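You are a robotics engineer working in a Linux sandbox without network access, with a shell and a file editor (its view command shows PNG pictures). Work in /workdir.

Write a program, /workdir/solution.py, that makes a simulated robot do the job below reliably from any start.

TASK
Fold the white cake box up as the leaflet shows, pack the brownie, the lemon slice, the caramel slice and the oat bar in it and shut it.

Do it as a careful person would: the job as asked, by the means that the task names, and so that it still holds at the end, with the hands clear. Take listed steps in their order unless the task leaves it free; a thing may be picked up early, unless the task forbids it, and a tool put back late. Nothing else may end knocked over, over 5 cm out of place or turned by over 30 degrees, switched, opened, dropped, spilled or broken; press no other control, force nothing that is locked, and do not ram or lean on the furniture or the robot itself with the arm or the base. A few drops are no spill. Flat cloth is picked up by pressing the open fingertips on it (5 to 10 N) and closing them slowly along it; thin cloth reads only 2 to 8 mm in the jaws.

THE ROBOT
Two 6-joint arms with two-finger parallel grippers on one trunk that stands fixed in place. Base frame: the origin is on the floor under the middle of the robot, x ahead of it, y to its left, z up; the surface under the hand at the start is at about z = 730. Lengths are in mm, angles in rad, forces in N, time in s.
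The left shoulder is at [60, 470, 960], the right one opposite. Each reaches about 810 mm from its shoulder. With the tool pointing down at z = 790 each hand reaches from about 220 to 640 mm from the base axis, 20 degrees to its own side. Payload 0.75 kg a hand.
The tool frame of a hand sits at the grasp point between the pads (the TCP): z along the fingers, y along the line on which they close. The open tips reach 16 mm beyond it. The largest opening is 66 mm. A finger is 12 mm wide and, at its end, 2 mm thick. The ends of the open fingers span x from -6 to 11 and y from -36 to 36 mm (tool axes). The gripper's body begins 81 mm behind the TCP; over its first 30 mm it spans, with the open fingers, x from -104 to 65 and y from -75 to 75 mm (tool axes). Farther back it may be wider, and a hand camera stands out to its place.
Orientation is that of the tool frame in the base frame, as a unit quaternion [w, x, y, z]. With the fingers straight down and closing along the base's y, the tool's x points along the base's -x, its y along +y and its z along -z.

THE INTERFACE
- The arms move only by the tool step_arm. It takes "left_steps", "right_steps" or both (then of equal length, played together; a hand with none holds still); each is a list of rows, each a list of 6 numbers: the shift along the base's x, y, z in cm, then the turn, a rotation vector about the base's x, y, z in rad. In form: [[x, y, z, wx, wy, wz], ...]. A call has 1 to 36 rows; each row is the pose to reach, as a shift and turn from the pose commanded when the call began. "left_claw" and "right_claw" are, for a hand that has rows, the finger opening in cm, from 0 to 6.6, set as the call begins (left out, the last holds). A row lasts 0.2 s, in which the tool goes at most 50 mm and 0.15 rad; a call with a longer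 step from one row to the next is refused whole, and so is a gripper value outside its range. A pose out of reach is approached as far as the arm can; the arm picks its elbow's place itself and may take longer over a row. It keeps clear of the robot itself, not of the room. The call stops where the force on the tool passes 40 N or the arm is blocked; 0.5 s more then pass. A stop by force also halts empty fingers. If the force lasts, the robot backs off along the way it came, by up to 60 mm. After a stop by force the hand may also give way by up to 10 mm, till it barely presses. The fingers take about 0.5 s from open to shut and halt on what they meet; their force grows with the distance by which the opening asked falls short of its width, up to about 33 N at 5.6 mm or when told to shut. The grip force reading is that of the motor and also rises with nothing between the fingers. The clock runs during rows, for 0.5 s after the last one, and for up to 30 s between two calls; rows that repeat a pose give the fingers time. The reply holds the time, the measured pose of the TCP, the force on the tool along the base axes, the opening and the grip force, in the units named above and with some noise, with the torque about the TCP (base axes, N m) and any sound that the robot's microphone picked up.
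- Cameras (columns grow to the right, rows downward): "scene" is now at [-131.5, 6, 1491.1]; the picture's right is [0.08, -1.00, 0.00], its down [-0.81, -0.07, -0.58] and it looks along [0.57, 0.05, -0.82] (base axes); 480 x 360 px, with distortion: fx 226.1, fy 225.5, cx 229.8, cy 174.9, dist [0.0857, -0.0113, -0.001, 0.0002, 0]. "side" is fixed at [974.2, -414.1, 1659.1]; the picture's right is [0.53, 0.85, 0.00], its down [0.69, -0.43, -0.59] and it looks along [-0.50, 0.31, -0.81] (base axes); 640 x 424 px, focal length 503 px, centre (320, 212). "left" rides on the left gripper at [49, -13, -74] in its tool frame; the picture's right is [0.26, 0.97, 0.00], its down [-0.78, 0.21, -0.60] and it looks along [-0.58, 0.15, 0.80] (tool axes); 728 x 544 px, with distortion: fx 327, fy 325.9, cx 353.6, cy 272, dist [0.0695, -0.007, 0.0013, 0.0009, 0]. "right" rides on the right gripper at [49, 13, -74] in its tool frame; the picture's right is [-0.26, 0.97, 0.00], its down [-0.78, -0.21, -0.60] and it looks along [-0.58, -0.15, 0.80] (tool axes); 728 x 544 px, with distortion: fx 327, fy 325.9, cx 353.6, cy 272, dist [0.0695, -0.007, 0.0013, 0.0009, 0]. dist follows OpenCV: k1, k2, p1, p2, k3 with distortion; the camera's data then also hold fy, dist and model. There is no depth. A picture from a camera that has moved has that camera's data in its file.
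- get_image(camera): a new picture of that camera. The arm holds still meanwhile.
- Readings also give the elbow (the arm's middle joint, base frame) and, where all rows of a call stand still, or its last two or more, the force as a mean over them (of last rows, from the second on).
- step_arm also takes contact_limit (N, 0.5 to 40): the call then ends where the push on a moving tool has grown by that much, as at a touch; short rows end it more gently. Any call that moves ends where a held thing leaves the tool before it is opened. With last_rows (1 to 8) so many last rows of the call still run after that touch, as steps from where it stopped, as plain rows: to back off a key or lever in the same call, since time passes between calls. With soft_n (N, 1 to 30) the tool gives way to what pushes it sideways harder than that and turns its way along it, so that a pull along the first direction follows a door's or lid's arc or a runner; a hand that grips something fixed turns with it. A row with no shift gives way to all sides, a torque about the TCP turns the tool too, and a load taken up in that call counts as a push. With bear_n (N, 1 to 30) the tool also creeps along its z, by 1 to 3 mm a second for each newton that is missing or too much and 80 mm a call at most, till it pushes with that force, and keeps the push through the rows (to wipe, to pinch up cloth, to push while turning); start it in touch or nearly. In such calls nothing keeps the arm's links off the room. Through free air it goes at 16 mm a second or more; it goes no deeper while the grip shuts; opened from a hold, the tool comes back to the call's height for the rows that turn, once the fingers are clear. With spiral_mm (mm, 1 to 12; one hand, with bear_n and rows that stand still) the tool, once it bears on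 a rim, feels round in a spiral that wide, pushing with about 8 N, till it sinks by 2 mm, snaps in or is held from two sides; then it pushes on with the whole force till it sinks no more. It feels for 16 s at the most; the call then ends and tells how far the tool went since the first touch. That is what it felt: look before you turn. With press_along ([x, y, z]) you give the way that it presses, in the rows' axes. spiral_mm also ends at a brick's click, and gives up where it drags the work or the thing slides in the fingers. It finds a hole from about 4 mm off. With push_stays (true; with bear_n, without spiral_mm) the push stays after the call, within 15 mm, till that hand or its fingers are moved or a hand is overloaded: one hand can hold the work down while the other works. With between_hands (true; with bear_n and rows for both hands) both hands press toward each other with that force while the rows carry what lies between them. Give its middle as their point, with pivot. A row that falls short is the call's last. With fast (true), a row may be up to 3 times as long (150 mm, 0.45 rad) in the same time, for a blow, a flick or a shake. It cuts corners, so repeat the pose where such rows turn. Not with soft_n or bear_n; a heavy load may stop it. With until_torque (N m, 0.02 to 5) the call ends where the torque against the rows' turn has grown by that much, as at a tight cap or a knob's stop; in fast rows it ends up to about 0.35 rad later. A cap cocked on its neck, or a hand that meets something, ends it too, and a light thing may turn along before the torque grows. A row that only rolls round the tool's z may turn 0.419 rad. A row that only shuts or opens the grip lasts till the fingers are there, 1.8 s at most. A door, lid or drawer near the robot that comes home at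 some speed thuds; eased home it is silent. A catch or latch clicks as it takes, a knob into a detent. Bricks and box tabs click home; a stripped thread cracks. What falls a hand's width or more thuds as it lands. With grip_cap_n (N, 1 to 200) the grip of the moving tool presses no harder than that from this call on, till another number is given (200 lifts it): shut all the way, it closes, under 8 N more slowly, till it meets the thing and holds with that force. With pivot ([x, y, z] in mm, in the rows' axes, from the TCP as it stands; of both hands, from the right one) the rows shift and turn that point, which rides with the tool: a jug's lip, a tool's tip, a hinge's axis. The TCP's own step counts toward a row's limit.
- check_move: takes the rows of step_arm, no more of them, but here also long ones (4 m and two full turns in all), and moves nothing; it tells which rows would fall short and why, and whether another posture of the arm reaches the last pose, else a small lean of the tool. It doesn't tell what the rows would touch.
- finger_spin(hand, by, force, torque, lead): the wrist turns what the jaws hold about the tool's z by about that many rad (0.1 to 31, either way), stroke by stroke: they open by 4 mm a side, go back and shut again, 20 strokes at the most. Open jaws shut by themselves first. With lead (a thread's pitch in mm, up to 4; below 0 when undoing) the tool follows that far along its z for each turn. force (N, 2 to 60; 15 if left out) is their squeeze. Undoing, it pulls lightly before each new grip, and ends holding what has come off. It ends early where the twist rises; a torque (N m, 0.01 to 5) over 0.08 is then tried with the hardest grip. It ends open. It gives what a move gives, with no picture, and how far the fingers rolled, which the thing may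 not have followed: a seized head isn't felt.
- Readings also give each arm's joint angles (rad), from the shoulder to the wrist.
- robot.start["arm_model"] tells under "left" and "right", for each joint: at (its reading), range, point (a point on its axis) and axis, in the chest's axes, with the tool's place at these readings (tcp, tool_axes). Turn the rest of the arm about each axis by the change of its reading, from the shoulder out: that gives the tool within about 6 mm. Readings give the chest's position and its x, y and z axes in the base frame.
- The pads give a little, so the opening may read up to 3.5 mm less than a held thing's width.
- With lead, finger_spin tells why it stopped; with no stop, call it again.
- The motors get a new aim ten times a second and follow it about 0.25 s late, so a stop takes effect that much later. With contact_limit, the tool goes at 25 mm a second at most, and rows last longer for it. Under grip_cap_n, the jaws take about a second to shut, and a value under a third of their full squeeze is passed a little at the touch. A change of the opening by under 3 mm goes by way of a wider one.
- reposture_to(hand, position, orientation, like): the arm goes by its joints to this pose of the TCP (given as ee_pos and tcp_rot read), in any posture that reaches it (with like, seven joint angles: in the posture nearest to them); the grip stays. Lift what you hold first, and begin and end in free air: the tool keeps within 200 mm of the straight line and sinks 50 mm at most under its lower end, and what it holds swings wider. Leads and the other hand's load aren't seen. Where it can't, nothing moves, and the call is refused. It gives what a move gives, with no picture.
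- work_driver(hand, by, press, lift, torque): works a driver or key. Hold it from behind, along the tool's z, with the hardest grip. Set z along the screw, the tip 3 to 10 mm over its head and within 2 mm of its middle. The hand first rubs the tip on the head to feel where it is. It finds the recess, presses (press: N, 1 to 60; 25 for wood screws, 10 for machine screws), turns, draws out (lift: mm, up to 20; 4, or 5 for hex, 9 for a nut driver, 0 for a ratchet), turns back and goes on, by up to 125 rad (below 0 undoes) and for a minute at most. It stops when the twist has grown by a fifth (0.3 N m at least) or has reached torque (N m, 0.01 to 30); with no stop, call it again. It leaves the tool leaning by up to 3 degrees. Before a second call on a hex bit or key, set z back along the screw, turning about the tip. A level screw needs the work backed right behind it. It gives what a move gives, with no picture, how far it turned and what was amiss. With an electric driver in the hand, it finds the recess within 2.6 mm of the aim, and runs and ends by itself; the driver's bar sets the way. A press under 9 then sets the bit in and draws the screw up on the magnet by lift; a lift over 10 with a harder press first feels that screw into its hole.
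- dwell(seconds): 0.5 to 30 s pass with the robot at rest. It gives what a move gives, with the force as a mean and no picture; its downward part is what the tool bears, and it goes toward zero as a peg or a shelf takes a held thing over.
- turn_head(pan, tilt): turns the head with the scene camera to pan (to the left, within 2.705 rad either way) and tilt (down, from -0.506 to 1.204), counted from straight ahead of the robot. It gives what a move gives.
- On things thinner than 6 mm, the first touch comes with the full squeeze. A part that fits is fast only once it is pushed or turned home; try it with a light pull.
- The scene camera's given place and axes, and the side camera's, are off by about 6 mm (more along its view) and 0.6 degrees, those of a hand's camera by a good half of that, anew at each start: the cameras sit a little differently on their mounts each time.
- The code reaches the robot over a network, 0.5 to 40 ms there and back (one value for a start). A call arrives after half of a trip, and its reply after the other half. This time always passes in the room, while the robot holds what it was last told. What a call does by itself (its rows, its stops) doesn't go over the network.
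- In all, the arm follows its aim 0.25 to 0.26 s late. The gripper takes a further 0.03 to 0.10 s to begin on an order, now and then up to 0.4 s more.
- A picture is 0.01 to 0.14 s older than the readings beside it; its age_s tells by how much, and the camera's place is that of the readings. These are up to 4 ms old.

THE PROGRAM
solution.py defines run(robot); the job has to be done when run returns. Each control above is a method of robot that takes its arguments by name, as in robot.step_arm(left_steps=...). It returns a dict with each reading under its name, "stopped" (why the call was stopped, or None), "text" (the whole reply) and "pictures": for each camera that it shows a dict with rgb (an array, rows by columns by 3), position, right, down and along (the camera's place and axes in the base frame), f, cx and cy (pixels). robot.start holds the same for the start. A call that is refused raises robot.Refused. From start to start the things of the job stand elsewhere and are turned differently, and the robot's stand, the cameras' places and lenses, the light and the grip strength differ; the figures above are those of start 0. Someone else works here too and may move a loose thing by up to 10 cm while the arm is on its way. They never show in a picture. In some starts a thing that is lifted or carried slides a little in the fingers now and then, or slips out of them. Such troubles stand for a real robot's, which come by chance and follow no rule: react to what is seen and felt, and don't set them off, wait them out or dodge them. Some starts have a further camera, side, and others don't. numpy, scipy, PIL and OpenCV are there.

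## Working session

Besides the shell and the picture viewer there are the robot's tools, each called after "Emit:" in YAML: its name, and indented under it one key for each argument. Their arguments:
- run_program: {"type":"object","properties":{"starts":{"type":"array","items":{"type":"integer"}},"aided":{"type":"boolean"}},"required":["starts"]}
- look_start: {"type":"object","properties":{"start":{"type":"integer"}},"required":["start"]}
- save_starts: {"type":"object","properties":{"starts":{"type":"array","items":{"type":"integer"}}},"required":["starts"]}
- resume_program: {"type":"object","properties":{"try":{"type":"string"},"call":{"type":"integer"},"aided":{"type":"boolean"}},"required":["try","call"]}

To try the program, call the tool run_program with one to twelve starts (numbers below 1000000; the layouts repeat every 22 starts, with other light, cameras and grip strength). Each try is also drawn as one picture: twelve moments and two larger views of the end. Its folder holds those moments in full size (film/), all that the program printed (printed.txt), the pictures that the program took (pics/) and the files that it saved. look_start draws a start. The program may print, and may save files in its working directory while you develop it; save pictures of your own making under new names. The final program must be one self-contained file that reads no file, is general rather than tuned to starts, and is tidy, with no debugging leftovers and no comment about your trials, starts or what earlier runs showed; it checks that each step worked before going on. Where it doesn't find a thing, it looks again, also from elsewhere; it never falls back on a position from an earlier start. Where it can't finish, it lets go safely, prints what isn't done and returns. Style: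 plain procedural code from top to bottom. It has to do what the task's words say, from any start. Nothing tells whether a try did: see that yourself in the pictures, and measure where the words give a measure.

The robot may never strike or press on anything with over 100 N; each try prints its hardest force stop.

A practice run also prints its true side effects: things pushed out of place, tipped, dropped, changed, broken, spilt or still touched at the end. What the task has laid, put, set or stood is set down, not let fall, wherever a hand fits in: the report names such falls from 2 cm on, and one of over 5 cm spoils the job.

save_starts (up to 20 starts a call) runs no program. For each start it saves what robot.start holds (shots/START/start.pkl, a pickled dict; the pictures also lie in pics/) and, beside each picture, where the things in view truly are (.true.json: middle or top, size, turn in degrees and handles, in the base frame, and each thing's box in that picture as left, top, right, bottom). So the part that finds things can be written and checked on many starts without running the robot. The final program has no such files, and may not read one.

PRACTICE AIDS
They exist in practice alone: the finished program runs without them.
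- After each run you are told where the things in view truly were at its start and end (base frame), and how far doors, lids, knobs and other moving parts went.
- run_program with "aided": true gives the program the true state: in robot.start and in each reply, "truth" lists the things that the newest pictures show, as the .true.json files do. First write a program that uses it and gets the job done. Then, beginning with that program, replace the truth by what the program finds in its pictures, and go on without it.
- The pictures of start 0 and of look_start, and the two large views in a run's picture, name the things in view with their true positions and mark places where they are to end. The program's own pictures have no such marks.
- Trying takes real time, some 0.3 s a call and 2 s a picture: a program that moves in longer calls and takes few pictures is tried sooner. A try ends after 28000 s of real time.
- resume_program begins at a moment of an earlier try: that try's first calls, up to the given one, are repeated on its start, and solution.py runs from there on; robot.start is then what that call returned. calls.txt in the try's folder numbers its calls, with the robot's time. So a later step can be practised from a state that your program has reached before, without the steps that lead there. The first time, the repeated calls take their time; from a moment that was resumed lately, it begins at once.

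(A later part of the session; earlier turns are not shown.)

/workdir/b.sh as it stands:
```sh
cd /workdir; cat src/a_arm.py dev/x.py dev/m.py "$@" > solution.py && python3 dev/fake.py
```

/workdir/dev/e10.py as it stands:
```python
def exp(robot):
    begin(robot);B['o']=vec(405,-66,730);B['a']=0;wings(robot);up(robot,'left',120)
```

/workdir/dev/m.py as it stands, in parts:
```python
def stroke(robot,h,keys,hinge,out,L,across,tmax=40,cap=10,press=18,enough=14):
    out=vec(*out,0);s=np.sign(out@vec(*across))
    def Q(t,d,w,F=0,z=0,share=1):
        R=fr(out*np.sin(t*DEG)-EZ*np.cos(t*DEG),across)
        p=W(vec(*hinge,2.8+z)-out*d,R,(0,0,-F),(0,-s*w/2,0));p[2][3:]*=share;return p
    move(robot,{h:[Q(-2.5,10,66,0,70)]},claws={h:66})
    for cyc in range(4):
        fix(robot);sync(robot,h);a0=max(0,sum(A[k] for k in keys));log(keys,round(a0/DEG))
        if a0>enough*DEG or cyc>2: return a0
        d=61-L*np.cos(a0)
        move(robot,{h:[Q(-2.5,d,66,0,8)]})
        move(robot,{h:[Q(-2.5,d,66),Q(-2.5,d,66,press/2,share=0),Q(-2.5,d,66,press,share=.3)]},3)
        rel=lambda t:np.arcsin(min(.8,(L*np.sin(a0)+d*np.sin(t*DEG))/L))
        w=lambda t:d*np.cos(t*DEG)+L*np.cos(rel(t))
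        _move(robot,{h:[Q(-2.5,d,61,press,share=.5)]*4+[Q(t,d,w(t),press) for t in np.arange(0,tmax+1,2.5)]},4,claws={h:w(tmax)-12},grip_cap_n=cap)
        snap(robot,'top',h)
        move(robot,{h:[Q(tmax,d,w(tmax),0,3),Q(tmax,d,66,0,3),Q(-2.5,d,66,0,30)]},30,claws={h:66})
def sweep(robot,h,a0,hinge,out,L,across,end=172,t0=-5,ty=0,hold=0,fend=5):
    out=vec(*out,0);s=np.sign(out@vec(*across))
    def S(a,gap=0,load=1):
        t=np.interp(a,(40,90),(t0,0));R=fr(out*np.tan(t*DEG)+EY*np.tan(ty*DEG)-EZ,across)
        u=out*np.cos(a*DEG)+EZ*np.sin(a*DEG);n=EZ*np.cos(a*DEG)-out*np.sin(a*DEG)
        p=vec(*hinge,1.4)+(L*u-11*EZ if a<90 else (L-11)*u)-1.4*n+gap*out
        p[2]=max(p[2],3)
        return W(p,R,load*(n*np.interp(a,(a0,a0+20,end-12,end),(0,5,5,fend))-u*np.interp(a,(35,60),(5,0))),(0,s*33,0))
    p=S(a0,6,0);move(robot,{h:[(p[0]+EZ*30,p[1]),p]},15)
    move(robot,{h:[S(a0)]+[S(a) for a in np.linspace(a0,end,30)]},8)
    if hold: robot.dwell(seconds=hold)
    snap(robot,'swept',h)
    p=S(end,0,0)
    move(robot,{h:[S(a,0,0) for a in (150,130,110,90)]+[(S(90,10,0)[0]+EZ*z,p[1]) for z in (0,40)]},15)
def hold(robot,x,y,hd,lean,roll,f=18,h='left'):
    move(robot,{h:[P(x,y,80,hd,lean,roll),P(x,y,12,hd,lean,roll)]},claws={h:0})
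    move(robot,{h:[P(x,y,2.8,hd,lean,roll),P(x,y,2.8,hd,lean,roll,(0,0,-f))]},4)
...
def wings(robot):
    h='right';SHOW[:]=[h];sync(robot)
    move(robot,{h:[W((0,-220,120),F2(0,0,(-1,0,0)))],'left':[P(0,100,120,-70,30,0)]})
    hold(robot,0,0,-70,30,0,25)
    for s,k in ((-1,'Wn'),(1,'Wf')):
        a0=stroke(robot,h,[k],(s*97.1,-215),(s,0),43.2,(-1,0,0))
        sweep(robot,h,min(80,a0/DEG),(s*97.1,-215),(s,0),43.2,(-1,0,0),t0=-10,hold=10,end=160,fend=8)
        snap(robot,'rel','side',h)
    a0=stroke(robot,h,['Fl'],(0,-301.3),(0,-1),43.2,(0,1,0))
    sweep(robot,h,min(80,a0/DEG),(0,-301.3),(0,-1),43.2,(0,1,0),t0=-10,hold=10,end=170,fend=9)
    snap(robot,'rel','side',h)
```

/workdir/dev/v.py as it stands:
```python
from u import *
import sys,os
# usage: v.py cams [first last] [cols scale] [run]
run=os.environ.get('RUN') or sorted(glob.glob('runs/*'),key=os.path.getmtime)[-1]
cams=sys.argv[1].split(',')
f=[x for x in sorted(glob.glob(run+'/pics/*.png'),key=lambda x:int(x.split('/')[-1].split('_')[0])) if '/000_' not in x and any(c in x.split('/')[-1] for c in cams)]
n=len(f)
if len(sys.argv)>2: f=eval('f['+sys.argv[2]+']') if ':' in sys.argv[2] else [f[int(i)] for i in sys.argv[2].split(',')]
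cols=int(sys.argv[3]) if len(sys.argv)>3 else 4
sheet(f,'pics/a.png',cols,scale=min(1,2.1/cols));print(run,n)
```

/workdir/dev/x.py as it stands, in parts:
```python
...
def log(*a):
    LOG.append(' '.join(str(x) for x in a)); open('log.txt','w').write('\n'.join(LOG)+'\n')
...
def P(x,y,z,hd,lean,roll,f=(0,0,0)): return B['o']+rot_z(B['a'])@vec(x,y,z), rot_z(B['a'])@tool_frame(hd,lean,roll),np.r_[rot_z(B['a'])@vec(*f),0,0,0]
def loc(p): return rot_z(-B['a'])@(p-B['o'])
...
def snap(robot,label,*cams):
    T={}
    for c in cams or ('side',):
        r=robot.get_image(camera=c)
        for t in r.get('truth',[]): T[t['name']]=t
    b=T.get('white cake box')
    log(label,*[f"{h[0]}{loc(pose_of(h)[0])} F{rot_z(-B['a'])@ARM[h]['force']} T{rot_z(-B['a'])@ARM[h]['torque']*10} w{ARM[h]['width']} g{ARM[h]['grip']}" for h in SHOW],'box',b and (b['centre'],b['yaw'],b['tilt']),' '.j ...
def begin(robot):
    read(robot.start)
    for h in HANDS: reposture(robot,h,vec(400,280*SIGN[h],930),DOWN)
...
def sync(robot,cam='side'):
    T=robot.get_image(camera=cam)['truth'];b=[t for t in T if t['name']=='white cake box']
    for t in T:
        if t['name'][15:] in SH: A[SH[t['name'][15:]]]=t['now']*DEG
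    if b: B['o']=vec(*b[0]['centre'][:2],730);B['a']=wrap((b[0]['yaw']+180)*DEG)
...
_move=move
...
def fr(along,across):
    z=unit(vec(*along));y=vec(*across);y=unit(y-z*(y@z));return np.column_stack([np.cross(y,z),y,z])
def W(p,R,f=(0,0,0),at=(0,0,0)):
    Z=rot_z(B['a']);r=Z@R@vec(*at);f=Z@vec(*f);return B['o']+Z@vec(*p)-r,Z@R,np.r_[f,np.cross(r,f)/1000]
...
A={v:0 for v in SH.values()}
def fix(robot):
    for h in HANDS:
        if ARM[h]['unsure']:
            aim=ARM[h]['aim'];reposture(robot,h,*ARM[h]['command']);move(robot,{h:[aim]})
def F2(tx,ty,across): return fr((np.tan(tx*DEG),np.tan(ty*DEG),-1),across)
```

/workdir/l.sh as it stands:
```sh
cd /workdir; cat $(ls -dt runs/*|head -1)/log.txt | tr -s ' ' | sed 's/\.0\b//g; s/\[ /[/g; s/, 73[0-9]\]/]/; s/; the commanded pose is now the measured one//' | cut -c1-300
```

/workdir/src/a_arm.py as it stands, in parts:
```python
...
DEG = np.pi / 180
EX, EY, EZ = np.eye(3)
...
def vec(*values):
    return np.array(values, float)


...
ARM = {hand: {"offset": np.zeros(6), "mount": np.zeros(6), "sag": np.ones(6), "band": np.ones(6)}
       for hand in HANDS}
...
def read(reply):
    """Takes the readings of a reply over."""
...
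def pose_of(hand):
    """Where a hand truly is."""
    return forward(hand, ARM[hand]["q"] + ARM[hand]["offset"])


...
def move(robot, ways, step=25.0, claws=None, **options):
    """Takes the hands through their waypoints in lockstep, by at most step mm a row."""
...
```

Emit:
resume_program:
  try: "045_start13"
  call: 162
  aided: true

```text
start 13: the program ran to its end; ended at 399 s after 68 calls; force stops 1, the hardest at 40 N; side effects: none; picture: runs/046_start13/film.png
truly, at the start (base frame, mm): white cake box middle [426.0, -54.0, 731.0], turned -171.0 degrees; brownie middle [276.0, 260.0, 746.0], turned -93.0 degrees; white cake box inside top [426.0, -56.0, 733.0], turned -171.0 degrees; lemon slice middle [348.0, 259.0, 744.0], turned -98.0 degrees; caramel slice middle [420.0, 253.0, 745.0], turned -100.0 degrees; oat bar middle [491.0, 239.0, 745.0], turned -94.0 degrees; chimney biscuit middle [468.0, 478.0, 766.0], turned -90.0 degrees; white cake box right front ear middle [282.0, 36.0, 731.0], turned to -0.0 degrees (shut 90.0, open 0.0); white cake box right side middle [300.0, -75.0, 731.0], turned to 0.0 degrees (shut 90.0, open 0.0); forked tree biscuit middle [516.0, 478.0, 776.0], turned -90.0 degrees; forked tree biscuit middle [564.0, 478.0, 776.0], turned -90.0 degrees; white cake box front wall middle [407.0, 57.0, 731.0], turned to -0.0 degrees (shut 90.0, open 0.0); white cake box wall top middle [402.0, 85.0, 731.0], turned to -0.0 degrees (shut 90.0, open 0.0); snowman biscuit middle [516.0, 563.0, 775.0], turned -90.0 degrees; white cake box right back ear middle [319.0, -185.0, 731.0], turned to 0.0 degrees (shut 90.0, open 0.0); fence biscuit middle [468.0, 563.0, 760.0], turned -90.0 degrees
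truly, at the end (base frame, mm): white cake box middle [415.0, 0.0, 731.0], turned 163.0 degrees; brownie middle [276.0, 260.0, 746.0], turned -93.0 degrees; white cake box inside top [415.0, -2.0, 733.0], turned 163.0 degrees; lemon slice middle [348.0, 259.0, 744.0], turned -98.0 degrees; caramel slice middle [420.0, 253.0, 745.0], turned -100.0 degrees; oat bar middle [491.0, 239.0, 745.0], turned -94.0 degrees; white cake box lid flap middle [320.0, -305.0, 741.0], turned to 26.3 degrees (shut 90.0, open 0.0); white cake box left back ear middle [463.0, -96.0, 757.0], turned to 101.3 degrees (shut 90.0, open 0.0); white cake box right back ear middle [322.0, -52.0, 757.0], turned to 101.4 degrees (shut 90.0, open 0.0); white cake box back wall middle [382.0, -107.0, 732.0], turned to 0.0 degrees (shut 90.0, open 0.0); white cake box lid middle [350.0, -209.0, 732.0], turned to -0.0 degrees (shut 90.0, open 0.0); white cake box left side middle [513.0, -30.0, 757.0], turned to 89.2 degrees (shut 90.0, open 0.0); white cake box right lid wing middle [260.0, -185.0, 751.0], turned to 99.3 degrees (shut 90.0, open 0.0); white cake box right side middle [318.0, 30.0, 757.0], turned to 89.2 degrees (shut 90.0, open 0.0); white cake box wall top middle [440.0, 80.0, 783.0], turned to 89.5 degrees (shut 90.0, open 0.0); white cake box left lid wing middle [459.0, -247.0, 739.0], turned to 21.3 degrees (shut 90.0, open 0.0)
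truly, parts that move: white cake box right front ear turns from 90 (shut) to 0 (open) degrees: -0 at the start, -0 to 103.8 on the way, 89.6 at the end; white cake box right side turns from 90 (shut) to 0 (open) degrees: 0 at the start, 0 to 89.2 on the way, 89.2 at the end; white cake box front wall turns from 90 (shut) to 0 (open) degrees: -0 at the start, -0.2 to 91.4 on the way, 89.4 at the end; white cake box wall top turns from 90 (shut) to 0 (open) degrees: -0 at the start, -0 to 89.8 on the way, 89.5 at the end; white cake box right back ear turns from 90 (shut) to 0 (open) degrees: 0 at the start, 0 to 102.7 on the way, 101.4 at the end; white cake box inner wall turns from 90 (shut) to 0 (open) degrees: 0 at the start, 0 to 121.3 on the way, 89.7 at the end; white cake box back wall turns from 90 (shut) to 0 (open) degrees: -0 at the start, -1.5 to 0.1 on the way, 0 at the end; white cake box left front ear turns from 90 (shut) to 0 (open) degrees: 88.3 at the start, 88.3 to 98.6 on the way, 89.6 at the end
```

```bash
cd /workdir && ./l.sh | tail -22; tail -1 $(ls -dt runs/*|head -1)/calls.txt
```

```text
['Wn'] 0
top r[-101.1 -216.1 20.2] F[-7.4 -2.3 27.7] T[-1.7 -3.4 -0.5] w51.8 g7.5 box ([408, -65], -178, 0) Sn=89 Sf=89 Efn=90 Eff=90 Ebn=102 F=89 T=90 I=89 Wn=59
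['Wn'] 26
swept r[-34.4 -215.5 10.7] F[-6.7 -3.1 5.3] T[-0.6 2.4 -0.4] w65.9 g1.3 box ([408, -65], -178, 0) Sn=89 Sf=89 Efn=90 Ebn=102 F=89 T=90 I=90 Wn=167
rel r[-75.1 -214.9 73.4] F[0. 0. -5.] T[0.3 -1. 1. ] w65.4 g0 box ([408, -65], -178, 0) Sn=89 Sf=89 Efn=90 Eff=90 Ebn=102 Ebf=102 F=89 T=90 I=90 Wn=100
['Wf'] 0
top r[97.5 -214.8 16.9] F[3.4 0.6 14.9] T[-0.1 1.2 0.3] w41.3 g0 box ([408, -65], -178, 0) Sn=89 Sf=89 Efn=90 Eff=90 Ebn=102 F=89 T=90 I=90 Wf=10
['Wf'] 10
top r[103.8 -216.4 16.8] F[-4.3 -2.8 2. ] T[0.7 -0.3 0.2] w41.9 g0.1 box ([406, -66], -179, 0) Sn=89 Sf=89 Efn=90 Eff=90 Ebn=102 F=89 T=90 I=90 Wf=22 stopped in row 19 (left hand): the force on the tool passed its limit at 40 N (the readings are from after the stop)[]
['Wf'] 22
swept r[28.2 -226. 4.4] F[3.5 -2.7 1.9] T[-0.4 -0.3 -1.2] w65.8 g0.3 box ([390, -58], 164, 0) Sf=89 Eff=90 Ebn=102 Ebf=102 F=89 T=90 I=90 Wf=21
rel r[75.8 -215.7 73.1] F[-0.3 0.1 -4.7] T[0.8 -0.4 -0.5] w65.7 g0 box ([390, -58], 164, 0) Sn=89 Sf=89 Eff=90 Ebn=102 Ebf=102 F=89 T=90 I=90 Wf=21
['Fl'] 0
top r[-0.3 -300.3 17. ] F[-1.8 -2.2 19.1] T[2.9 1.5 -0.8] w42.3 g0.1 box ([390, -59], 164, 0) Sn=89 Sf=89 Eff=90 Ebf=102 F=89 T=90 I=90 Fl=2
['Fl'] 1
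top r[0.2 -306. 19.9] F[-1.2 -6.5 25.5] T[3.3 0.9 0.8] w49.6 g7.9 box ([390, -59], 164, 0) Sn=89 Sf=89 Eff=90 Ebf=102 F=89 T=90 I=90 Fl=58
['Fl'] 26
swept r[-1.1 -244.3 3.7] F[-3.2 -9.4 7.9] T[-2. 1.3 0.9] w66.1 g2 box ([416, 0], 163, 0) Sn=89 Sf=89 Ebn=101 Ebf=101 I=90 Fl=24 Wn=99 Wf=21
rel r[0.8 -279.4 72.4] F[-1.1 1. -4.9] T[0.7 -0.5 -1. ] w65.6 g0.1 box ([416, 0], 163, 0) Sn=89 Sf=89 Ebn=101 Ebf=101 F=89 T=90 I=90 Fl=26
230 398.9 s step_arm
```

```bash
cd /workdir && sed -i 's/hold(robot,0,0,-70,30,0,25)/hold(robot,0,0,-70,30,0,17)/; s/hold=10,end=160,fend=8/hold=10,end=154,fend=7/' dev/m.py && ./b.sh dev/e10.py && cat > l.sh <<'E'
cd /workdir; D=$(ls -dt runs/*|head -1); cat $D/log.txt | tr -s ' ' | sed 's/\.0\b//g; s/\[ /[/g; s/, 73[0-9]\]/]/; s/; the commanded pose is now the measured one//; s/ \(S[nf]\|Ef[nf]\|F\|T\|I\)=\(89\|90\)//g' | cut -c1-300;  tail -1 $D/calls.txt
E
```

```text
dry ok 88 {'gap': (58, 4, ''), 'low': (19, 5)} []
```

Emit:
resume_program:
  try: "045_start13"
  call: 162
  aided: true

```text
start 13: the program ran to its end; ended at 399 s after 68 calls; force stops 1, the hardest at 40 N; side effects: none; picture: runs/047_start13/film.png
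truly, at the start (base frame, mm): white cake box middle [426.0, -54.0, 731.0], turned -171.0 degrees; brownie middle [276.0, 260.0, 746.0], turned -93.0 degrees; white cake box inside top [426.0, -56.0, 733.0], turned -171.0 degrees; lemon slice middle [348.0, 259.0, 744.0], turned -98.0 degrees; caramel slice middle [420.0, 253.0, 745.0], turned -100.0 degrees; oat bar middle [491.0, 239.0, 745.0], turned -94.0 degrees; chimney biscuit middle [468.0, 478.0, 766.0], turned -90.0 degrees; white cake box right front ear middle [282.0, 36.0, 731.0], turned to -0.0 degrees (shut 90.0, open 0.0); white cake box right side middle [300.0, -75.0, 731.0], turned to 0.0 degrees (shut 90.0, open 0.0); forked tree biscuit middle [516.0, 478.0, 776.0], turned -90.0 degrees; forked tree biscuit middle [564.0, 478.0, 776.0], turned -90.0 degrees; white cake box front wall middle [407.0, 57.0, 731.0], turned to -0.0 degrees (shut 90.0, open 0.0); white cake box wall top middle [402.0, 85.0, 731.0], turned to -0.0 degrees (shut 90.0, open 0.0); snowman biscuit middle [516.0, 563.0, 775.0], turned -90.0 degrees; white cake box right back ear middle [319.0, -185.0, 731.0], turned to 0.0 degrees (shut 90.0, open 0.0); fence biscuit middle [468.0, 563.0, 760.0], turned -90.0 degrees
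truly, at the end (base frame, mm): white cake box middle [416.0, -8.0, 731.0], turned 166.0 degrees; brownie middle [276.0, 260.0, 746.0], turned -93.0 degrees; white cake box inside top [416.0, -9.0, 733.0], turned 166.0 degrees; lemon slice middle [348.0, 259.0, 744.0], turned -98.0 degrees; caramel slice middle [420.0, 253.0, 745.0], turned -100.0 degrees; oat bar middle [491.0, 239.0, 745.0], turned -94.0 degrees; white cake box lid flap middle [339.0, -317.0, 742.0], turned to 28.9 degrees (shut 90.0, open 0.0); white cake box left back ear middle [469.0, -101.0, 757.0], turned to 101.2 degrees (shut 90.0, open 0.0); white cake box lid middle [363.0, -220.0, 731.0], turned to -0.0 degrees (shut 90.0, open 0.0); white cake box right back ear middle [325.0, -65.0, 757.0], turned to 101.3 degrees (shut 90.0, open 0.0); white cake box back wall middle [389.0, -117.0, 731.0], turned to 0.0 degrees (shut 90.0, open 0.0); white cake box left side middle [515.0, -32.0, 757.0], turned to 89.2 degrees (shut 90.0, open 0.0); white cake box right lid wing middle [267.0, -200.0, 751.0], turned to 88.3 degrees (shut 90.0, open 0.0); white cake box wall top middle [436.0, 73.0, 783.0], turned to 89.5 degrees (shut 90.0, open 0.0); white cake box right side middle [317.0, 17.0, 757.0], turned to 89.2 degrees (shut 90.0, open 0.0); white cake box left lid wing middle [474.0, -252.0, 738.0], turned to 18.2 degrees (shut 90.0, open 0.0)
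truly, parts that move: white cake box right front ear turns from 90 (shut) to 0 (open) degrees: -0 at the start, -0 to 89.6 on the way, 89.6 at the end; white cake box right side turns from 90 (shut) to 0 (open) degrees: 0 at the start, 0 to 89.2 on the way, 89.2 at the end; white cake box front wall turns from 90 (shut) to 0 (open) degrees: -0 at the start, -0 to 89.4 on the way, 89.4 at the end; white cake box wall top turns from 90 (shut) to 0 (open) degrees: -0 at the start, -0 to 89.8 on the way, 89.5 at the end; white cake box right back ear turns from 90 (shut) to 0 (open) degrees: 0 at the start, 0 to 102.5 on the way, 101.3 at the end; white cake box inner wall turns from 90 (shut) to 0 (open) degrees: 89.4 at the start, 89.4 to 89.7 on the way, 89.7 at the end; white cake box left side turns from 90 (shut) to 0 (open) degrees: 89.2 at the start, 89.2 to 89.2 on the way, 89.2 at the end; white cake box left back ear turns from 90 (shut) to 0 (open) degrees: 102.2 at the start, 101.2 to 102.2 on the way, 101.2 at the end
```

```bash
cd /workdir && ./l.sh | tail -22
```

```text
['Wn'] 0
top r[-101.3 -214.8 20.4] F[-7.3 -2. 25.7] T[-1.2 -1.7 -0.2] w51.5 g8.6 box ([408, -65], -178, 0) Ebn=102 Ebf=102 Wn=59
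['Wn'] 27
swept r[-31.6 -214.9 16.5] F[-5.2 -2.5 7.7] T[-0.7 2.8 -0.5] w66.2 g0 box ([412, -64], -175, 0) Ebn=102 Wn=149
rel r[-75.1 -214.5 73.4] F[-0. -1. -4.2] T[0.2 -0.7 1.2] w66.2 g0.1 box ([412, -64], -175, 0) Ebn=102 Ebf=102 Wn=88
['Wf'] 0
top r[97. -214. 17.] F[6.6 0.8 7.3] T[0.8 0.2 1. ] w41.3 g0 box ([412, -64], -175, 0) Ebn=102
['Wf'] 0
top r[95.6 -213.9 17.1] F[2.6 0.7 11.5] T[0. 1.6 0.1] w41.3 g0.1 box ([412, -64], -175, 0) Ebn=102 Wf=5
['Wf'] 5
top r[103.2 -216.5 16.8] F[-4.9 -2.4 2.9] T[0.5 -0.2 -0.3] w42.3 g0.1 box ([410, -65], -177, 0) Ebn=102 Ebf=102 Wf=17 stopped in row 19 (left hand): the force on the tool passed its limit at 40 N (the readings are from after the stop)[]
['Wf'] 17
swept r[30.7 -229.5 9.3] F[4.4 -3.7 3.8] T[-0.1 0.1 -1.2] w66.1 g0.1 box ([396, -56], 167, 0) Ebn=102 Ebf=102 Wf=21
rel r[76.8 -216.3 73.8] F[-0.5 -0.4 -4.5] T[-0. -0.9 -0.1] w66.1 g0 box ([396, -56], 167, 0) Ebn=102 Ebf=102 Wf=18
['Fl'] 0
top r[-0.9 -306.2 19.9] F[-1.9 -5.3 24.9] T[2.8 1.4 0.4] w50.3 g7.9 box ([396, -56], 167, 0) Ebn=102 Ebf=102 Fl=57
['Fl'] 24
swept r[-0.5 -244.5 3.3] F[-4.6 -10.1 7. ] T[1.5 -0.3 -0.4] w66.1 g0 box ([416, -8], 166, 0) Ebn=101 Ebf=101 Fl=49 Wn=88
rel r[1.1 -279.5 72.9] F[-2. -0.4 -4.2] T[0.4 -0.5 -0.1] w66.1 g0.1 box ([416, -8], 166, 0) Ebn=101 Ebf=101 Fl=29
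230 399.1 s step_arm
```

```bash
cd /workdir && ls runs/047_start13/pics/*.png | tr '\n' ' ' | sed 's#runs/047_start13/pics/##g'; python3 dev/v.py right 6:13 4; python3 -c "
from PIL import Image
im=Image.open('runs/047_start13/film.png');print(im.size)"
```

```text
193_right.png 196_side.png 201_right.png 206_right.png 208_right.png 213_right.png 215_side.png 216_right.png 218_right.png 223_right.png 225_right.png 230_right.png 232_right.png 236_right.png 242_right.png 247_right.png 250_side.png 251_right.png 253_right.png 257_right.png 259_right.png 264_right.png 266_side.png 267_right.png runs/047_start13 20
(1280, 1000)
```

View /workdir/pics/a.png

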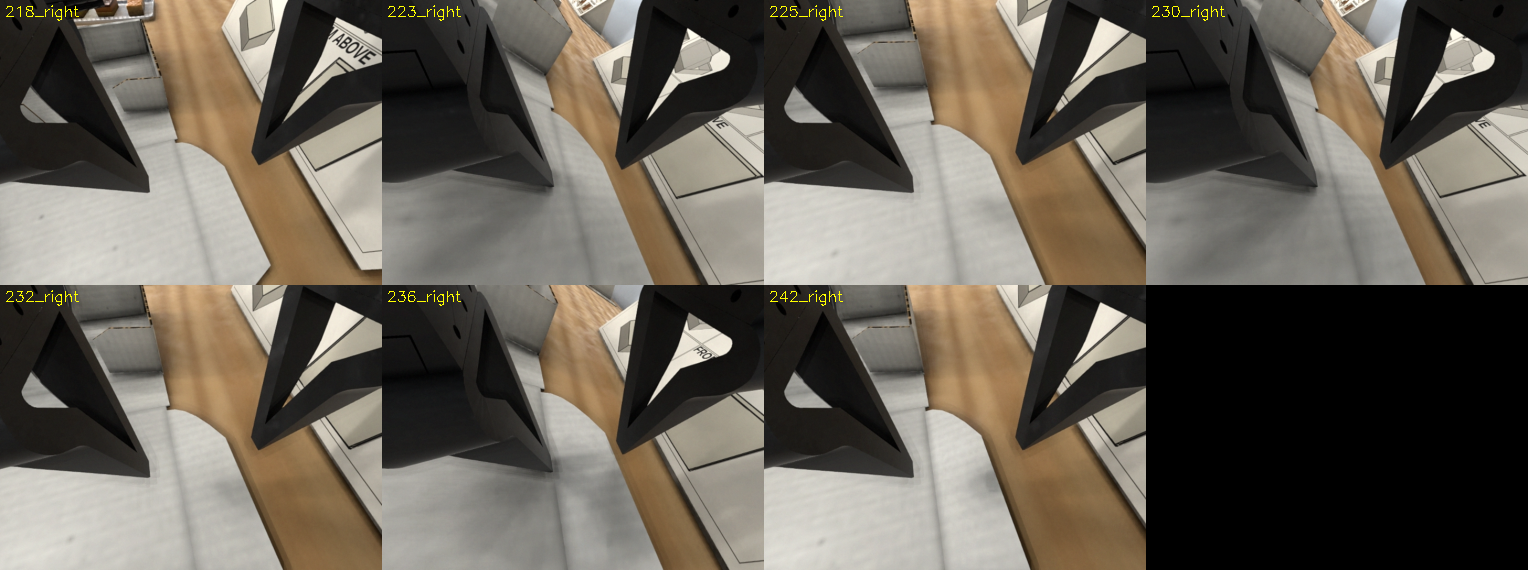

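View /workdir/runs/047_start13/film.png

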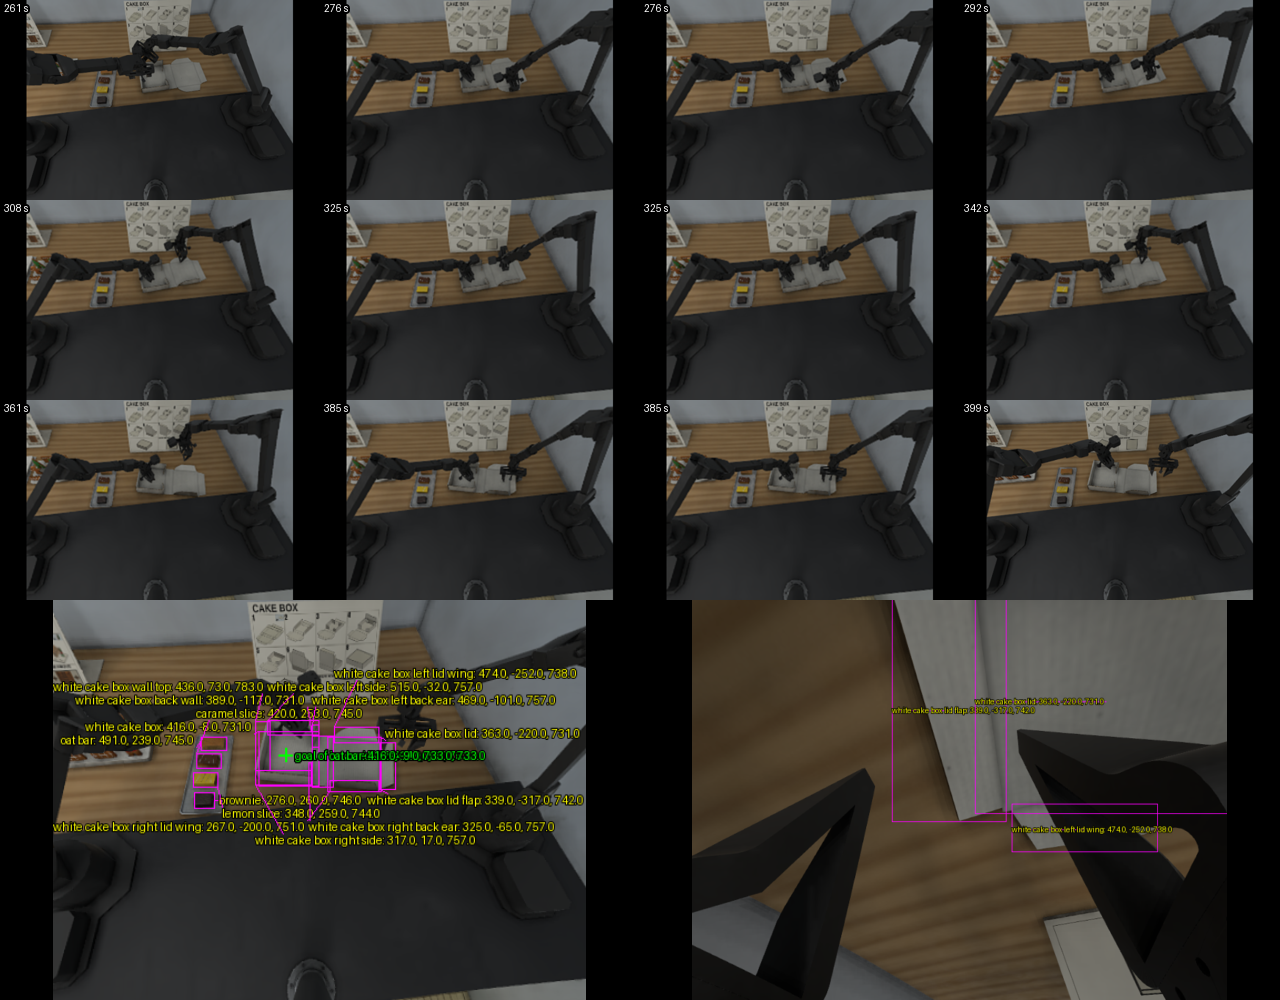

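```bash
cd /workdir && python3 - <<'E'
s=open('dev/m.py').read()
i=s.index('def stroke');j=s.index('def sweep')
s=s[:i]+'''def tips(h):
    p,R=pose_of(h);w=ARM[h]['width']/2
    log('   tips',loc(p+R[:,1]*w),loc(p-R[:,1]*w),'F',ARM[h]['force'],'T',ARM[h]['torque']*10,'w',2*w,ARM[h]['grip'])
def stroke(robot,h,keys,hinge,out,L,across,tmax=40,cap=10,press=18,enough=14):
    out=vec(*out,0);s=np.sign(out@vec(*across))
    R=lambda t:fr(out*np.sin(t*DEG)-EZ*np.cos(t*DEG),across)
    def Q(t,d,w,F=0,z=0,share=1):
        p=W(vec(*hinge,2.8+z)-out*d,R(t),(0,0,-F),(0,-s*w/2,0));p[2][3:]*=share;return p
    def O(t,gap,z,f=(0,0,0)): return W(vec(*hinge,z)+out*(L*np.cos(a0)+gap),R(t),f,(0,s*31,0))
    move(robot,{h:[Q(-2.5,10,66,0,70)]},claws={h:62})
    for cyc in range(4):
        fix(robot);sync(robot,h);a0=max(0,sum(A[k] for k in keys));log(keys,round(a0/DEG))
        if a0>enough*DEG or cyc>2: return a0
        d=62-L*np.cos(a0)
        move(robot,{h:[O(-6,5,8)]})
        move(robot,{h:[O(-6,5,0),O(-6,5,0,-5*EZ),O(-6,-1,0,-5*EZ-6*out)]},3);tips(h)
        move(robot,{h:[O(-3,0,0,-5*EZ-4*out),Q(-2.5,d,62,press/2,share=.5),Q(-2.5,d,62,press,share=.7)]},3);tips(h)
        rel=lambda t:np.arcsin(min(.8,(L*np.sin(a0)+d*np.sin(t*DEG))/L))
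        w=lambda t:d*np.cos(t*DEG)+L*np.cos(rel(t))
        _move(robot,{h:[Q(-2.5,d,62,press,share=.7)]*3},4,claws={h:w(tmax)-12},grip_cap_n=cap);tips(h)
        _move(robot,{h:[Q(t,d,w(t),press) for t in np.arange(0,tmax+1,2.5)]},4);tips(h)
        snap(robot,'top',h)
        move(robot,{h:[Q(tmax,d,w(tmax),0,3),Q(tmax,d,66,0,3),Q(-2.5,d,66,0,30)]},30,claws={h:62})
'''+s[j:]
s=s.replace('hold(robot,0,0,-70,30,0,17)','hold(robot,-30,10,-60,20,90,22)').replace("P(0,100,120,-70,30,0)","P(0,100,120,-60,20,90)")
open('dev/m.py','w').write(s)
E
./b.sh dev/e10.py
```

```text
dry ok 106 {'gap': (77, 4, ''), 'low': (31, 45)} []
```

Emit:
resume_program:
  try: "045_start13"
  call: 162
  aided: true

```text
start 13: the program ran to its end; ended at 429 s after 90 calls; force stops 0; side effects: none; picture: runs/048_start13/film.png
truly, at the start (base frame, mm): white cake box middle [426.0, -54.0, 731.0], turned -171.0 degrees; brownie middle [276.0, 260.0, 746.0], turned -93.0 degrees; white cake box inside top [426.0, -56.0, 733.0], turned -171.0 degrees; lemon slice middle [348.0, 259.0, 744.0], turned -98.0 degrees; caramel slice middle [420.0, 253.0, 745.0], turned -100.0 degrees; oat bar middle [491.0, 239.0, 745.0], turned -94.0 degrees; chimney biscuit middle [468.0, 478.0, 766.0], turned -90.0 degrees; white cake box right front ear middle [282.0, 36.0, 731.0], turned to -0.0 degrees (shut 90.0, open 0.0); white cake box right side middle [300.0, -75.0, 731.0], turned to 0.0 degrees (shut 90.0, open 0.0); forked tree biscuit middle [516.0, 478.0, 776.0], turned -90.0 degrees; forked tree biscuit middle [564.0, 478.0, 776.0], turned -90.0 degrees; white cake box front wall middle [407.0, 57.0, 731.0], turned to -0.0 degrees (shut 90.0, open 0.0);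 white cake box wall top middle [402.0, 85.0, 731.0], turned to -0.0 degrees (shut 90.0, open 0.0); snowman biscuit middle [516.0, 563.0, 775.0], turned -90.0 degrees; white cake box right back ear middle [319.0, -185.0, 731.0], turned to 0.0 degrees (shut 90.0, open 0.0); fence biscuit middle [468.0, 563.0, 760.0], turned -90.0 degrees
truly, at the end (base frame, mm): white cake box middle [403.0, -69.0, 732.0], turned 178.0 degrees; brownie middle [276.0, 260.0, 746.0], turned -93.0 degrees; white cake box inside top [403.0, -71.0, 733.0], turned 178.0 degrees; lemon slice middle [348.0, 259.0, 744.0], turned -98.0 degrees; caramel slice middle [420.0, 253.0, 745.0], turned -100.0 degrees; oat bar middle [491.0, 239.0, 745.0], turned -94.0 degrees; white cake box lid flap middle [393.0, -365.0, 752.0], turned to 103.2 degrees (shut 90.0, open 0.0); white cake box lid middle [395.0, -288.0, 731.0], turned to 0.0 degrees (shut 90.0, open 0.0); white cake box wall top middle [406.0, 14.0, 783.0], turned to 89.5 degrees (shut 90.0, open 0.0); white cake box left lid wing middle [491.0, -295.0, 751.0], turned to 95.1 degrees (shut 90.0, open 0.0); white cake box inner wall middle [406.0, 11.0, 758.0], turned to 89.7 degrees (shut 90.0, open 0.0); white cake box front wall middle [406.0, 18.0, 757.0], turned to 89.4 degrees (shut 90.0, open 0.0); white cake box right side middle [301.0, -65.0, 757.0], turned to 89.2 degrees (shut 90.0, open 0.0); white cake box right front ear middle [334.0, 17.0, 757.0], turned to 89.6 degrees (shut 90.0, open 0.0); white cake box right back ear middle [327.0, -143.0, 757.0], turned to 102.3 degrees (shut 90.0, open 0.0); white cake box right lid wing middle [279.0, -287.0, 732.0], turned to 0.3 degrees (shut 90.0, open 0.0)
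truly, parts that move: white cake box right front ear turns from 90 (shut) to 0 (open) degrees: -0 at the start, -0 to 89.6 on the way, 89.6 at the end; white cake box right side turns from 90 (shut) to 0 (open) degrees: 0 at the start, 0 to 89.2 on the way, 89.2 at the end; white cake box front wall turns from 90 (shut) to 0 (open) degrees: -0 at the start, -0 to 89.4 on the way, 89.4 at the end; white cake box wall top turns from 90 (shut) to 0 (open) degrees: -0 at the start, -0 to 89.8 on the way, 89.5 at the end; white cake box right back ear turns from 90 (shut) to 0 (open) degrees: 0 at the start, 0 to 102.5 on the way, 102.3 at the end; white cake box inner wall turns from 90 (shut) to 0 (open) degrees: 89.4 at the start, 89.4 to 89.7 on the way, 89.7 at the end; white cake box left side turns from 90 (shut) to 0 (open) degrees: 89.2 at the start, 89.2 to 89.2 on the way, 89.2 at the end; white cake box left back ear turns from 90 (shut) to 0 (open) degrees: 102.2 at the start, 102.2 to 102.2 on the way, 102.2 at the end
```

```bash
cd /workdir && ./l.sh | tail -42
```

```text
 tips [-114.8 -215.1 30. ] [-82.8 -214.9 3.8] F [-5.5 -2.1 18.8] T [-0.4 -2.5 -0.5] w 41.4 0
top r[-98.8 -215. 16.9] F[-5.6 -1.9 18.8] T[-0.5 -2.5 -0.5] w41.4 g0 box ([408, -65], -178, 0) Ebn=102
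['Wn'] 0
 tips [-146.3 -216. 0. ] [-81.6 -214.7 6.5] F [-17.6 -5. 18.1] T [0.4 6.9 0.9] w 65 5.6
 tips [-144.2 -215.2 0.4] [-82.8 -214.4 2.5] F [-7. -1.3 27.4] T [-2.8 -6.1 0.5] w 61.4 0
 tips [-140.9 -215. 0.3] [-82.7 -214.4 2.5] F [-7.4 -3.9 27.7] T [-1.9 -8. 2.2] w 58.2 9.2
 tips [-114.2 -215. 30. ] [-82.1 -214.6 3.7] F [-3.7 -0.6 17.8] T [-0.6 -2.5 -0.3] w 41.5 0.1
top r[-98.1 -214.8 16.9] F[-3.7 -0.5 17.8] T[-0.7 -2.5 -0.3] w41.5 g0.1 box ([408, -65], -178, 0) Ebn=102
['Wn'] 0
swept r[-32.1 -217.7 14.3] F[-4.5 -2.1 2.4] T[-0.8 0.7 -0.5] w61.6 g0.1 box ([408, -65], -178, 0) Ebn=102
rel r[-75.7 -214.9 72.6] F[-0.2 -0.4 -4.9] T[0.3 -0.9 0.4] w61.6 g0.1 box ([408, -65], -178, 0) Ebn=102
['Wf'] 0
 tips [74.9 -214.5 7.5] [137.5 -215.1 0.4] F [15.3 3.9 0.3] T [-0.2 -0.7 0.9] w 63 4.1
 tips [77. -215.1 2.8] [137.7 -215.2 0.2] F [4.5 1.7 14.9] T [-0.5 4.4 -0.9] w 60.7 0.1
 tips [78.7 -215.3 2.6] [137.7 -215.2 -0.1] F [-6.9 -2. 22.7] T [-1.5 1.8 -1.1] w 59 9.2
 tips [78.6 -214.3 4. ] [111.5 -215. 30.2] F [1.2 -0.5 15.5] T [-0.5 2.1 -0.2] w 42.1 0.2
top r[95.1 -214.6 17.1] F[1.2 -0.5 15.5] T[-0.4 2.1 -0.2] w42.1 g0.2 box ([408, -65], -178, 0) Ebn=102 Wf=6
['Wf'] 6
 tips [74.2 -215. 7.7] [136.7 -215.7 0.6] F [14.2 2.9 0.8] T [0.4 -1.6 0.7] w 62.9 2.4
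 tips [75.9 -215.4 2.8] [137.7 -215.6 0.3] F [-0.7 -0.7 11.4] T [0.4 3.1 1.1] w 61.9 0.1
 tips [81.2 -215.8 2.5] [137.1 -215.7 -0.2] F [-5.8 -2.8 22.7] T [-1.3 2.5 -0.5] w 55.9 8.7
 tips [83.4 -217.6 4.4] [116.7 -218.7 31.9] F [11.6 2.2 10. ] T [1.5 1.1 0.3] w 43.2 3.9
top r[100. -218.2 18.1] F[11.7 1.8 10. ] T[1.5 1. 0.3] w43.2 g3.9 box ([406, -67], -180, 0) Ebn=102 Wf=53
['Wf'] 23
swept r[32.1 -219.3 13.3] F[4.5 0.2 6.4] T[-1. -1. 0.2] w63.1 g2.2 box ([403, -70], 178, 0) Ebn=102 Wf=160
rel r[77.1 -214.9 73.6] F[-0.2 -0.4 -3.8] T[0.6 -0.6 -0.2] w62.7 g0.1 box ([403, -70], 178, 0) Ebn=102 Wf=95
['Fl'] 0
 tips [0.7 -285.5 7.2] [-1.1 -349.6 0.3] F [-3.9 -11.5 13.2] T [-7.1 2. -1. ] w 64.5 4.8
 tips [-0.1 -285.1 2.3] [-0.7 -347.2 0.1] F [-5. -3.6 22.5] T [7. 0. -0.8] w 62.1 0
 tips [-0. -285.4 2.5] [-0.5 -343.9 0. ] F [5.9 1.1 16.5] T [2.8 1.9 -3.2] w 58.6 10
 tips [-0.3 -284.5 3.6] [-0.7 -318.8 31.8] F [-1.4 -1.1 21. ] T [1.8 1.4 -0.5] w 44.4 0.1
top r[-0.5 -301.7 17.7] F[-1.4 -1.1 21. ] T[1.8 1.5 -0.5] w44.4 g0.1 box ([403, -70], 178, 0) Ebn=102 Fl=9 Wf=95
['Fl'] 9
 tips [1.7 -284. 7.1] [0.2 -348.1 0.4] F [-6. -10.7 13.3] T [-7.1 -0.9 -0.5] w 64.5 4.9
 tips [1.1 -285.4 2.6] [0.3 -348. -0.1] F [-0.9 -2.7 20.6] T [3.4 1.2 -0.4] w 62.6 0.7
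 tips [0.9 -285.3 2.5] [0.3 -345.2 -0.2] F [-0.5 -2.4 23. ] T [0.6 1.8 -2.6] w 60 8.3
 tips [1.5 -287.3 3.9] [0.7 -324. 33.9] F [-4. -6.4 23.6] T [2. 0.9 1. ] w 47.4 7.5
top r[1.1 -305.7 18.9] F[-3.8 -6.5 23.6] T[2. 1. 1.] w47.4 g7.5 box ([403, -70], 178, 0) Ebn=102 Fl=66 Wf=95
['Fl'] 30
swept r[-0.4 -236.7 7.7] F[-2.6 -4.8 11.4] T[-4.2 2.3 -0.1] w62.9 g1.2 box ([403, -70], 178, 0) Ebn=102 Fl=172 Wf=95
rel r[1.3 -278.7 73.8] F[-0.7 -0.7 -4.3] T[-0.1 -0.6 -0.7] w62.2 g0 box ([403, -70], 178, 0) Ebn=102 Fl=103 Wf=95
252 428.6 s step_arm
```

```bash
cd /workdir && cat > dev/e11.py <<'E'
def probe(robot,h,keys,hinge,out,L,across,cap=10,press=18):
    out=vec(*out,0);s=np.sign(out@vec(*across))
    R=lambda t:fr(out*np.sin(t*DEG)-EZ*np.cos(t*DEG),across)
    def Q(t,d,w,F=0,z=0,share=1):
        p=W(vec(*hinge,2.8+z)-out*d,R(t),(0,0,-F),(0,-s*w/2,0));p[2][3:]*=share;return p
    def see():
        tips(h);sync(robot,h);log('       ',round(A[keys[0]]/DEG,1))
    move(robot,{h:[Q(-2.5,10,66,0,70)]},claws={h:66});a0=0
    d=61-L
    move(robot,{h:[Q(-2.5,d,66,0,8)]})
    move(robot,{h:[Q(-2.5,d,66),Q(-2.5,d,66,press/2,share=0),Q(-2.5,d,66,press,share=.5)]},3);see()
    rel=lambda t:np.arcsin(min(.8,(L*np.sin(a0)+d*np.sin(t*DEG))/L))
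    w=lambda t:d*np.cos(t*DEG)+L*np.cos(rel(t))
    _move(robot,{h:[Q(-2.5,d,61,press,share=.7)]*3},4,claws={h:40},grip_cap_n=cap);see()
    for t in (0,2.5,5,10,10,15):
        _move(robot,{h:[Q(t,d,w(t),press)]},4);see()
    move(robot,{h:[Q(15,d,w(15),0,3),Q(15,d,66,0,3),Q(-2.5,d,66,0,70)]},30,claws={h:66});fix(robot)
def exp(robot):
    begin(robot);h='right';SHOW[:]=[h];sync(robot)
    move(robot,{h:[W((0,-220,120),F2(0,0,(-1,0,0)))]})
    probe(robot,h,['Wn'],(-97.1,-215),(-1,0),43.2,(-1,0,0))
    probe(robot,h,['Wf'],(97.1,-215),(1,0),43.2,(-1,0,0))
E
./b.sh dev/e11.py
```

```text
dry ok 42 {'gap': (366, 3, ''), 'low': (59, 25)} []
```

Emit:
resume_program:
  try: "045_start13"
  call: 162
  aided: true

```text
start 13: the program ran to its end; ended at 295 s after 42 calls; force stops 0; side effects: none; picture: runs/049_start13/film.png
truly, at the start (base frame, mm): white cake box middle [426.0, -54.0, 731.0], turned -171.0 degrees; brownie middle [276.0, 260.0, 746.0], turned -93.0 degrees; white cake box inside top [426.0, -56.0, 733.0], turned -171.0 degrees; lemon slice middle [348.0, 259.0, 744.0], turned -98.0 degrees; caramel slice middle [420.0, 253.0, 745.0], turned -100.0 degrees; oat bar middle [491.0, 239.0, 745.0], turned -94.0 degrees; chimney biscuit middle [468.0, 478.0, 766.0], turned -90.0 degrees; white cake box right front ear middle [282.0, 36.0, 731.0], turned to -0.0 degrees (shut 90.0, open 0.0); white cake box right side middle [300.0, -75.0, 731.0], turned to 0.0 degrees (shut 90.0, open 0.0); forked tree biscuit middle [516.0, 478.0, 776.0], turned -90.0 degrees; forked tree biscuit middle [564.0, 478.0, 776.0], turned -90.0 degrees; white cake box front wall middle [407.0, 57.0, 731.0], turned to -0.0 degrees (shut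 90.0, open 0.0); white cake box wall top middle [402.0, 85.0, 731.0], turned to -0.0 degrees (shut 90.0, open 0.0); snowman biscuit middle [516.0, 563.0, 775.0], turned -90.0 degrees; white cake box right back ear middle [319.0, -185.0, 731.0], turned to 0.0 degrees (shut 90.0, open 0.0); fence biscuit middle [468.0, 563.0, 760.0], turned -90.0 degrees
truly, at the end (base frame, mm): white cake box middle [405.0, -65.0, 732.0], turned -178.0 degrees; brownie middle [276.0, 260.0, 746.0], turned -93.0 degrees; white cake box inside top [406.0, -67.0, 733.0], turned -178.0 degrees; lemon slice middle [348.0, 259.0, 744.0], turned -98.0 degrees; caramel slice middle [420.0, 253.0, 745.0], turned -100.0 degrees; oat bar middle [491.0, 239.0, 745.0], turned -94.0 degrees; white cake box left lid wing middle [528.0, -284.0, 732.0], turned to 0.4 degrees (shut 90.0, open 0.0); white cake box lid middle [412.0, -284.0, 731.0], turned to 0.0 degrees (shut 90.0, open 0.0); white cake box left back ear middle [482.0, -140.0, 757.0], turned to 102.1 degrees (shut 90.0, open 0.0); white cake box back wall middle [409.0, -177.0, 732.0], turned to -0.0 degrees (shut 90.0, open 0.0); white cake box lid flap middle [414.0, -387.0, 732.0], turned to 0.3 degrees (shut 90.0, open 0.0); small steel tray middle [383.0, 252.0, 735.0], turned -96.0 degrees; white cake box left side middle [507.0, -62.0, 757.0], turned to 89.2 degrees (shut 90.0, open 0.0); cake box leaflet middle [743.0, -140.0, 863.0], turned -94.0 degrees; white cake box right back ear middle [334.0, -144.0, 757.0], turned to 102.4 degrees (shut 90.0, open 0.0); white cake box right lid wing middle [295.0, -291.0, 734.0], turned to 6.7 degrees (shut 90.0, open 0.0)
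truly, parts that move: white cake box right front ear turns from 90 (shut) to 0 (open) degrees: -0 at the start, -0 to 89.6 on the way, 89.6 at the end; white cake box right side turns from 90 (shut) to 0 (open) degrees: 0 at the start, 0 to 89.2 on the way, 89.2 at the end; white cake box front wall turns from 90 (shut) to 0 (open) degrees: -0 at the start, -0 to 89.4 on the way, 89.4 at the end; white cake box wall top turns from 90 (shut) to 0 (open) degrees: -0 at the start, -0 to 89.8 on the way, 89.8 at the end; white cake box right back ear turns from 90 (shut) to 0 (open) degrees: 0 at the start, 0 to 102.5 on the way, 102.4 at the end; white cake box inner wall turns from 90 (shut) to 0 (open) degrees: 89.4 at the start, 89.4 to 89.4 on the way, 89.4 at the end; white cake box left side turns from 90 (shut) to 0 (open) degrees: 89.2 at the start, 89.2 to 89.2 on the way, 89.2 at the end; white cake box left back ear turns from 90 (shut) to 0 (open) degrees: 102.2 at the start, 102.1 to 102.2 on the way, 102.1 at the end
```

```bash
cd /workdir && ./l.sh | tail -42; python3 - <<'E'
import sys;sys.path.insert(0,'dev')
from u import *
import os
run=sorted(glob.glob('runs/*'),key=os.path.getmtime)[-1]
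f=sorted(glob.glob(run+'/pics/*_right.png'))[-16:]
ims=[cv2.resize(np.array(Image.open(x))[::-1,::-1][230:350,420:540],None,fx=1.5,fy=1.5,interpolation=cv2.INTER_CUBIC) for x in f]
Image.fromarray(np.vstack([np.hstack(ims[:8]),np.hstack(ims[8:])])).save('pics/a.png')
E
```

```text
 tips [-144.4 -215.2 0.2] [-78.3 -215.4 3. ] F [-3.3 -2.4 19.8] T [-0.5 -4.2 0.8] w 66.1 0.1
 0.2
 tips [-142.1 -214.8 0.1] [-79.5 -215. 2.7] F [-3.8 -1.1 19.7] T [0.3 -6.4 0.4] w 62.7 9.6
 0.2
 tips [-140.8 -215.1 2.7] [-78.1 -215.4 2.7] F [-4.2 -2.4 21.7] T [-1.2 -8.3 -1.6] w 62.7 8.9
 3.9
 tips [-140.6 -215. 5.2] [-78.4 -215.2 2.6] F [-4.4 -2.9 24.6] T [-1. -8.6 -0.5] w 62.2 8.4
 7.4
 tips [-140.4 -215. 8.1] [-78.4 -215.1 2.7] F [-3.4 -3.3 21.7] T [-0.9 -8.8 -0.9] w 62.2 8.4
 11.1
 tips [-139.1 -215.1 13.6] [-78.5 -215.2 3. ] F [-4.4 -3.2 22.3] T [-0.1 -9.1 -0.4] w 61.6 8.2
 18.5
 tips [-138.9 -215. 13.5] [-78.5 -215.2 2.9] F [1.4 1.2 27.7] T [-2.2 -8.1 -0.4] w 61.3 8.4
 18.5
 tips [-136.8 -215.1 18.5] [-78.6 -215.1 2.9] F [-4.6 -1.9 21.3] T [-0.4 -7.9 -1. ] w 60.3 8.9
 25.8
 tips [80.5 -215.5 2.7] [146.7 -215.4 0.1] F [-6.3 -3.1 22.8] T [-0.2 0.5 -1.1] w 66.2 0.1
 0.2
 tips [81.7 -215.5 2.9] [139.1 -215.5 0.9] F [8. 3.1 12.8] T [-1.2 4.3 0.9] w 57.5 9.4
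 0.4
 tips [80.7 -215.2 2.9] [138. -215.2 3. ] F [6.5 2.9 12.2] T [-0.2 6.1 0.9] w 57.3 9.4
 3.2
 tips [80.9 -215.4 2.9] [138. -215.4 5.5] F [7.8 1.7 12.1] T [-1. 5.8 1. ] w 57.2 9
 6.5
 tips [80.9 -215.3 3. ] [137.8 -215.3 8.1] F [6.8 2.5 12.4] T [-0.7 6.8 0.8] w 57.1 8.1
 10
 tips [82.4 -215.1 3.2] [123.9 -215.1 9.7] F [-2. 0.7 15.5] T [0.1 3.8 0. ] w 42 0.8
 0.1
 tips [83.5 -215.2 3. ] [124.1 -215.1 9.7] F [-13.9 -4.9 27.1] T [0.1 5.6 0.2] w 41.2 2.8
 0.3
 tips [82.3 -215.2 3. ] [121.2 -215.5 12.8] F [2. 1. 15.] T [-1.3 3.9 -1.2] w 40.1 0.1
 0.3
204 294.6 s step_arm
```

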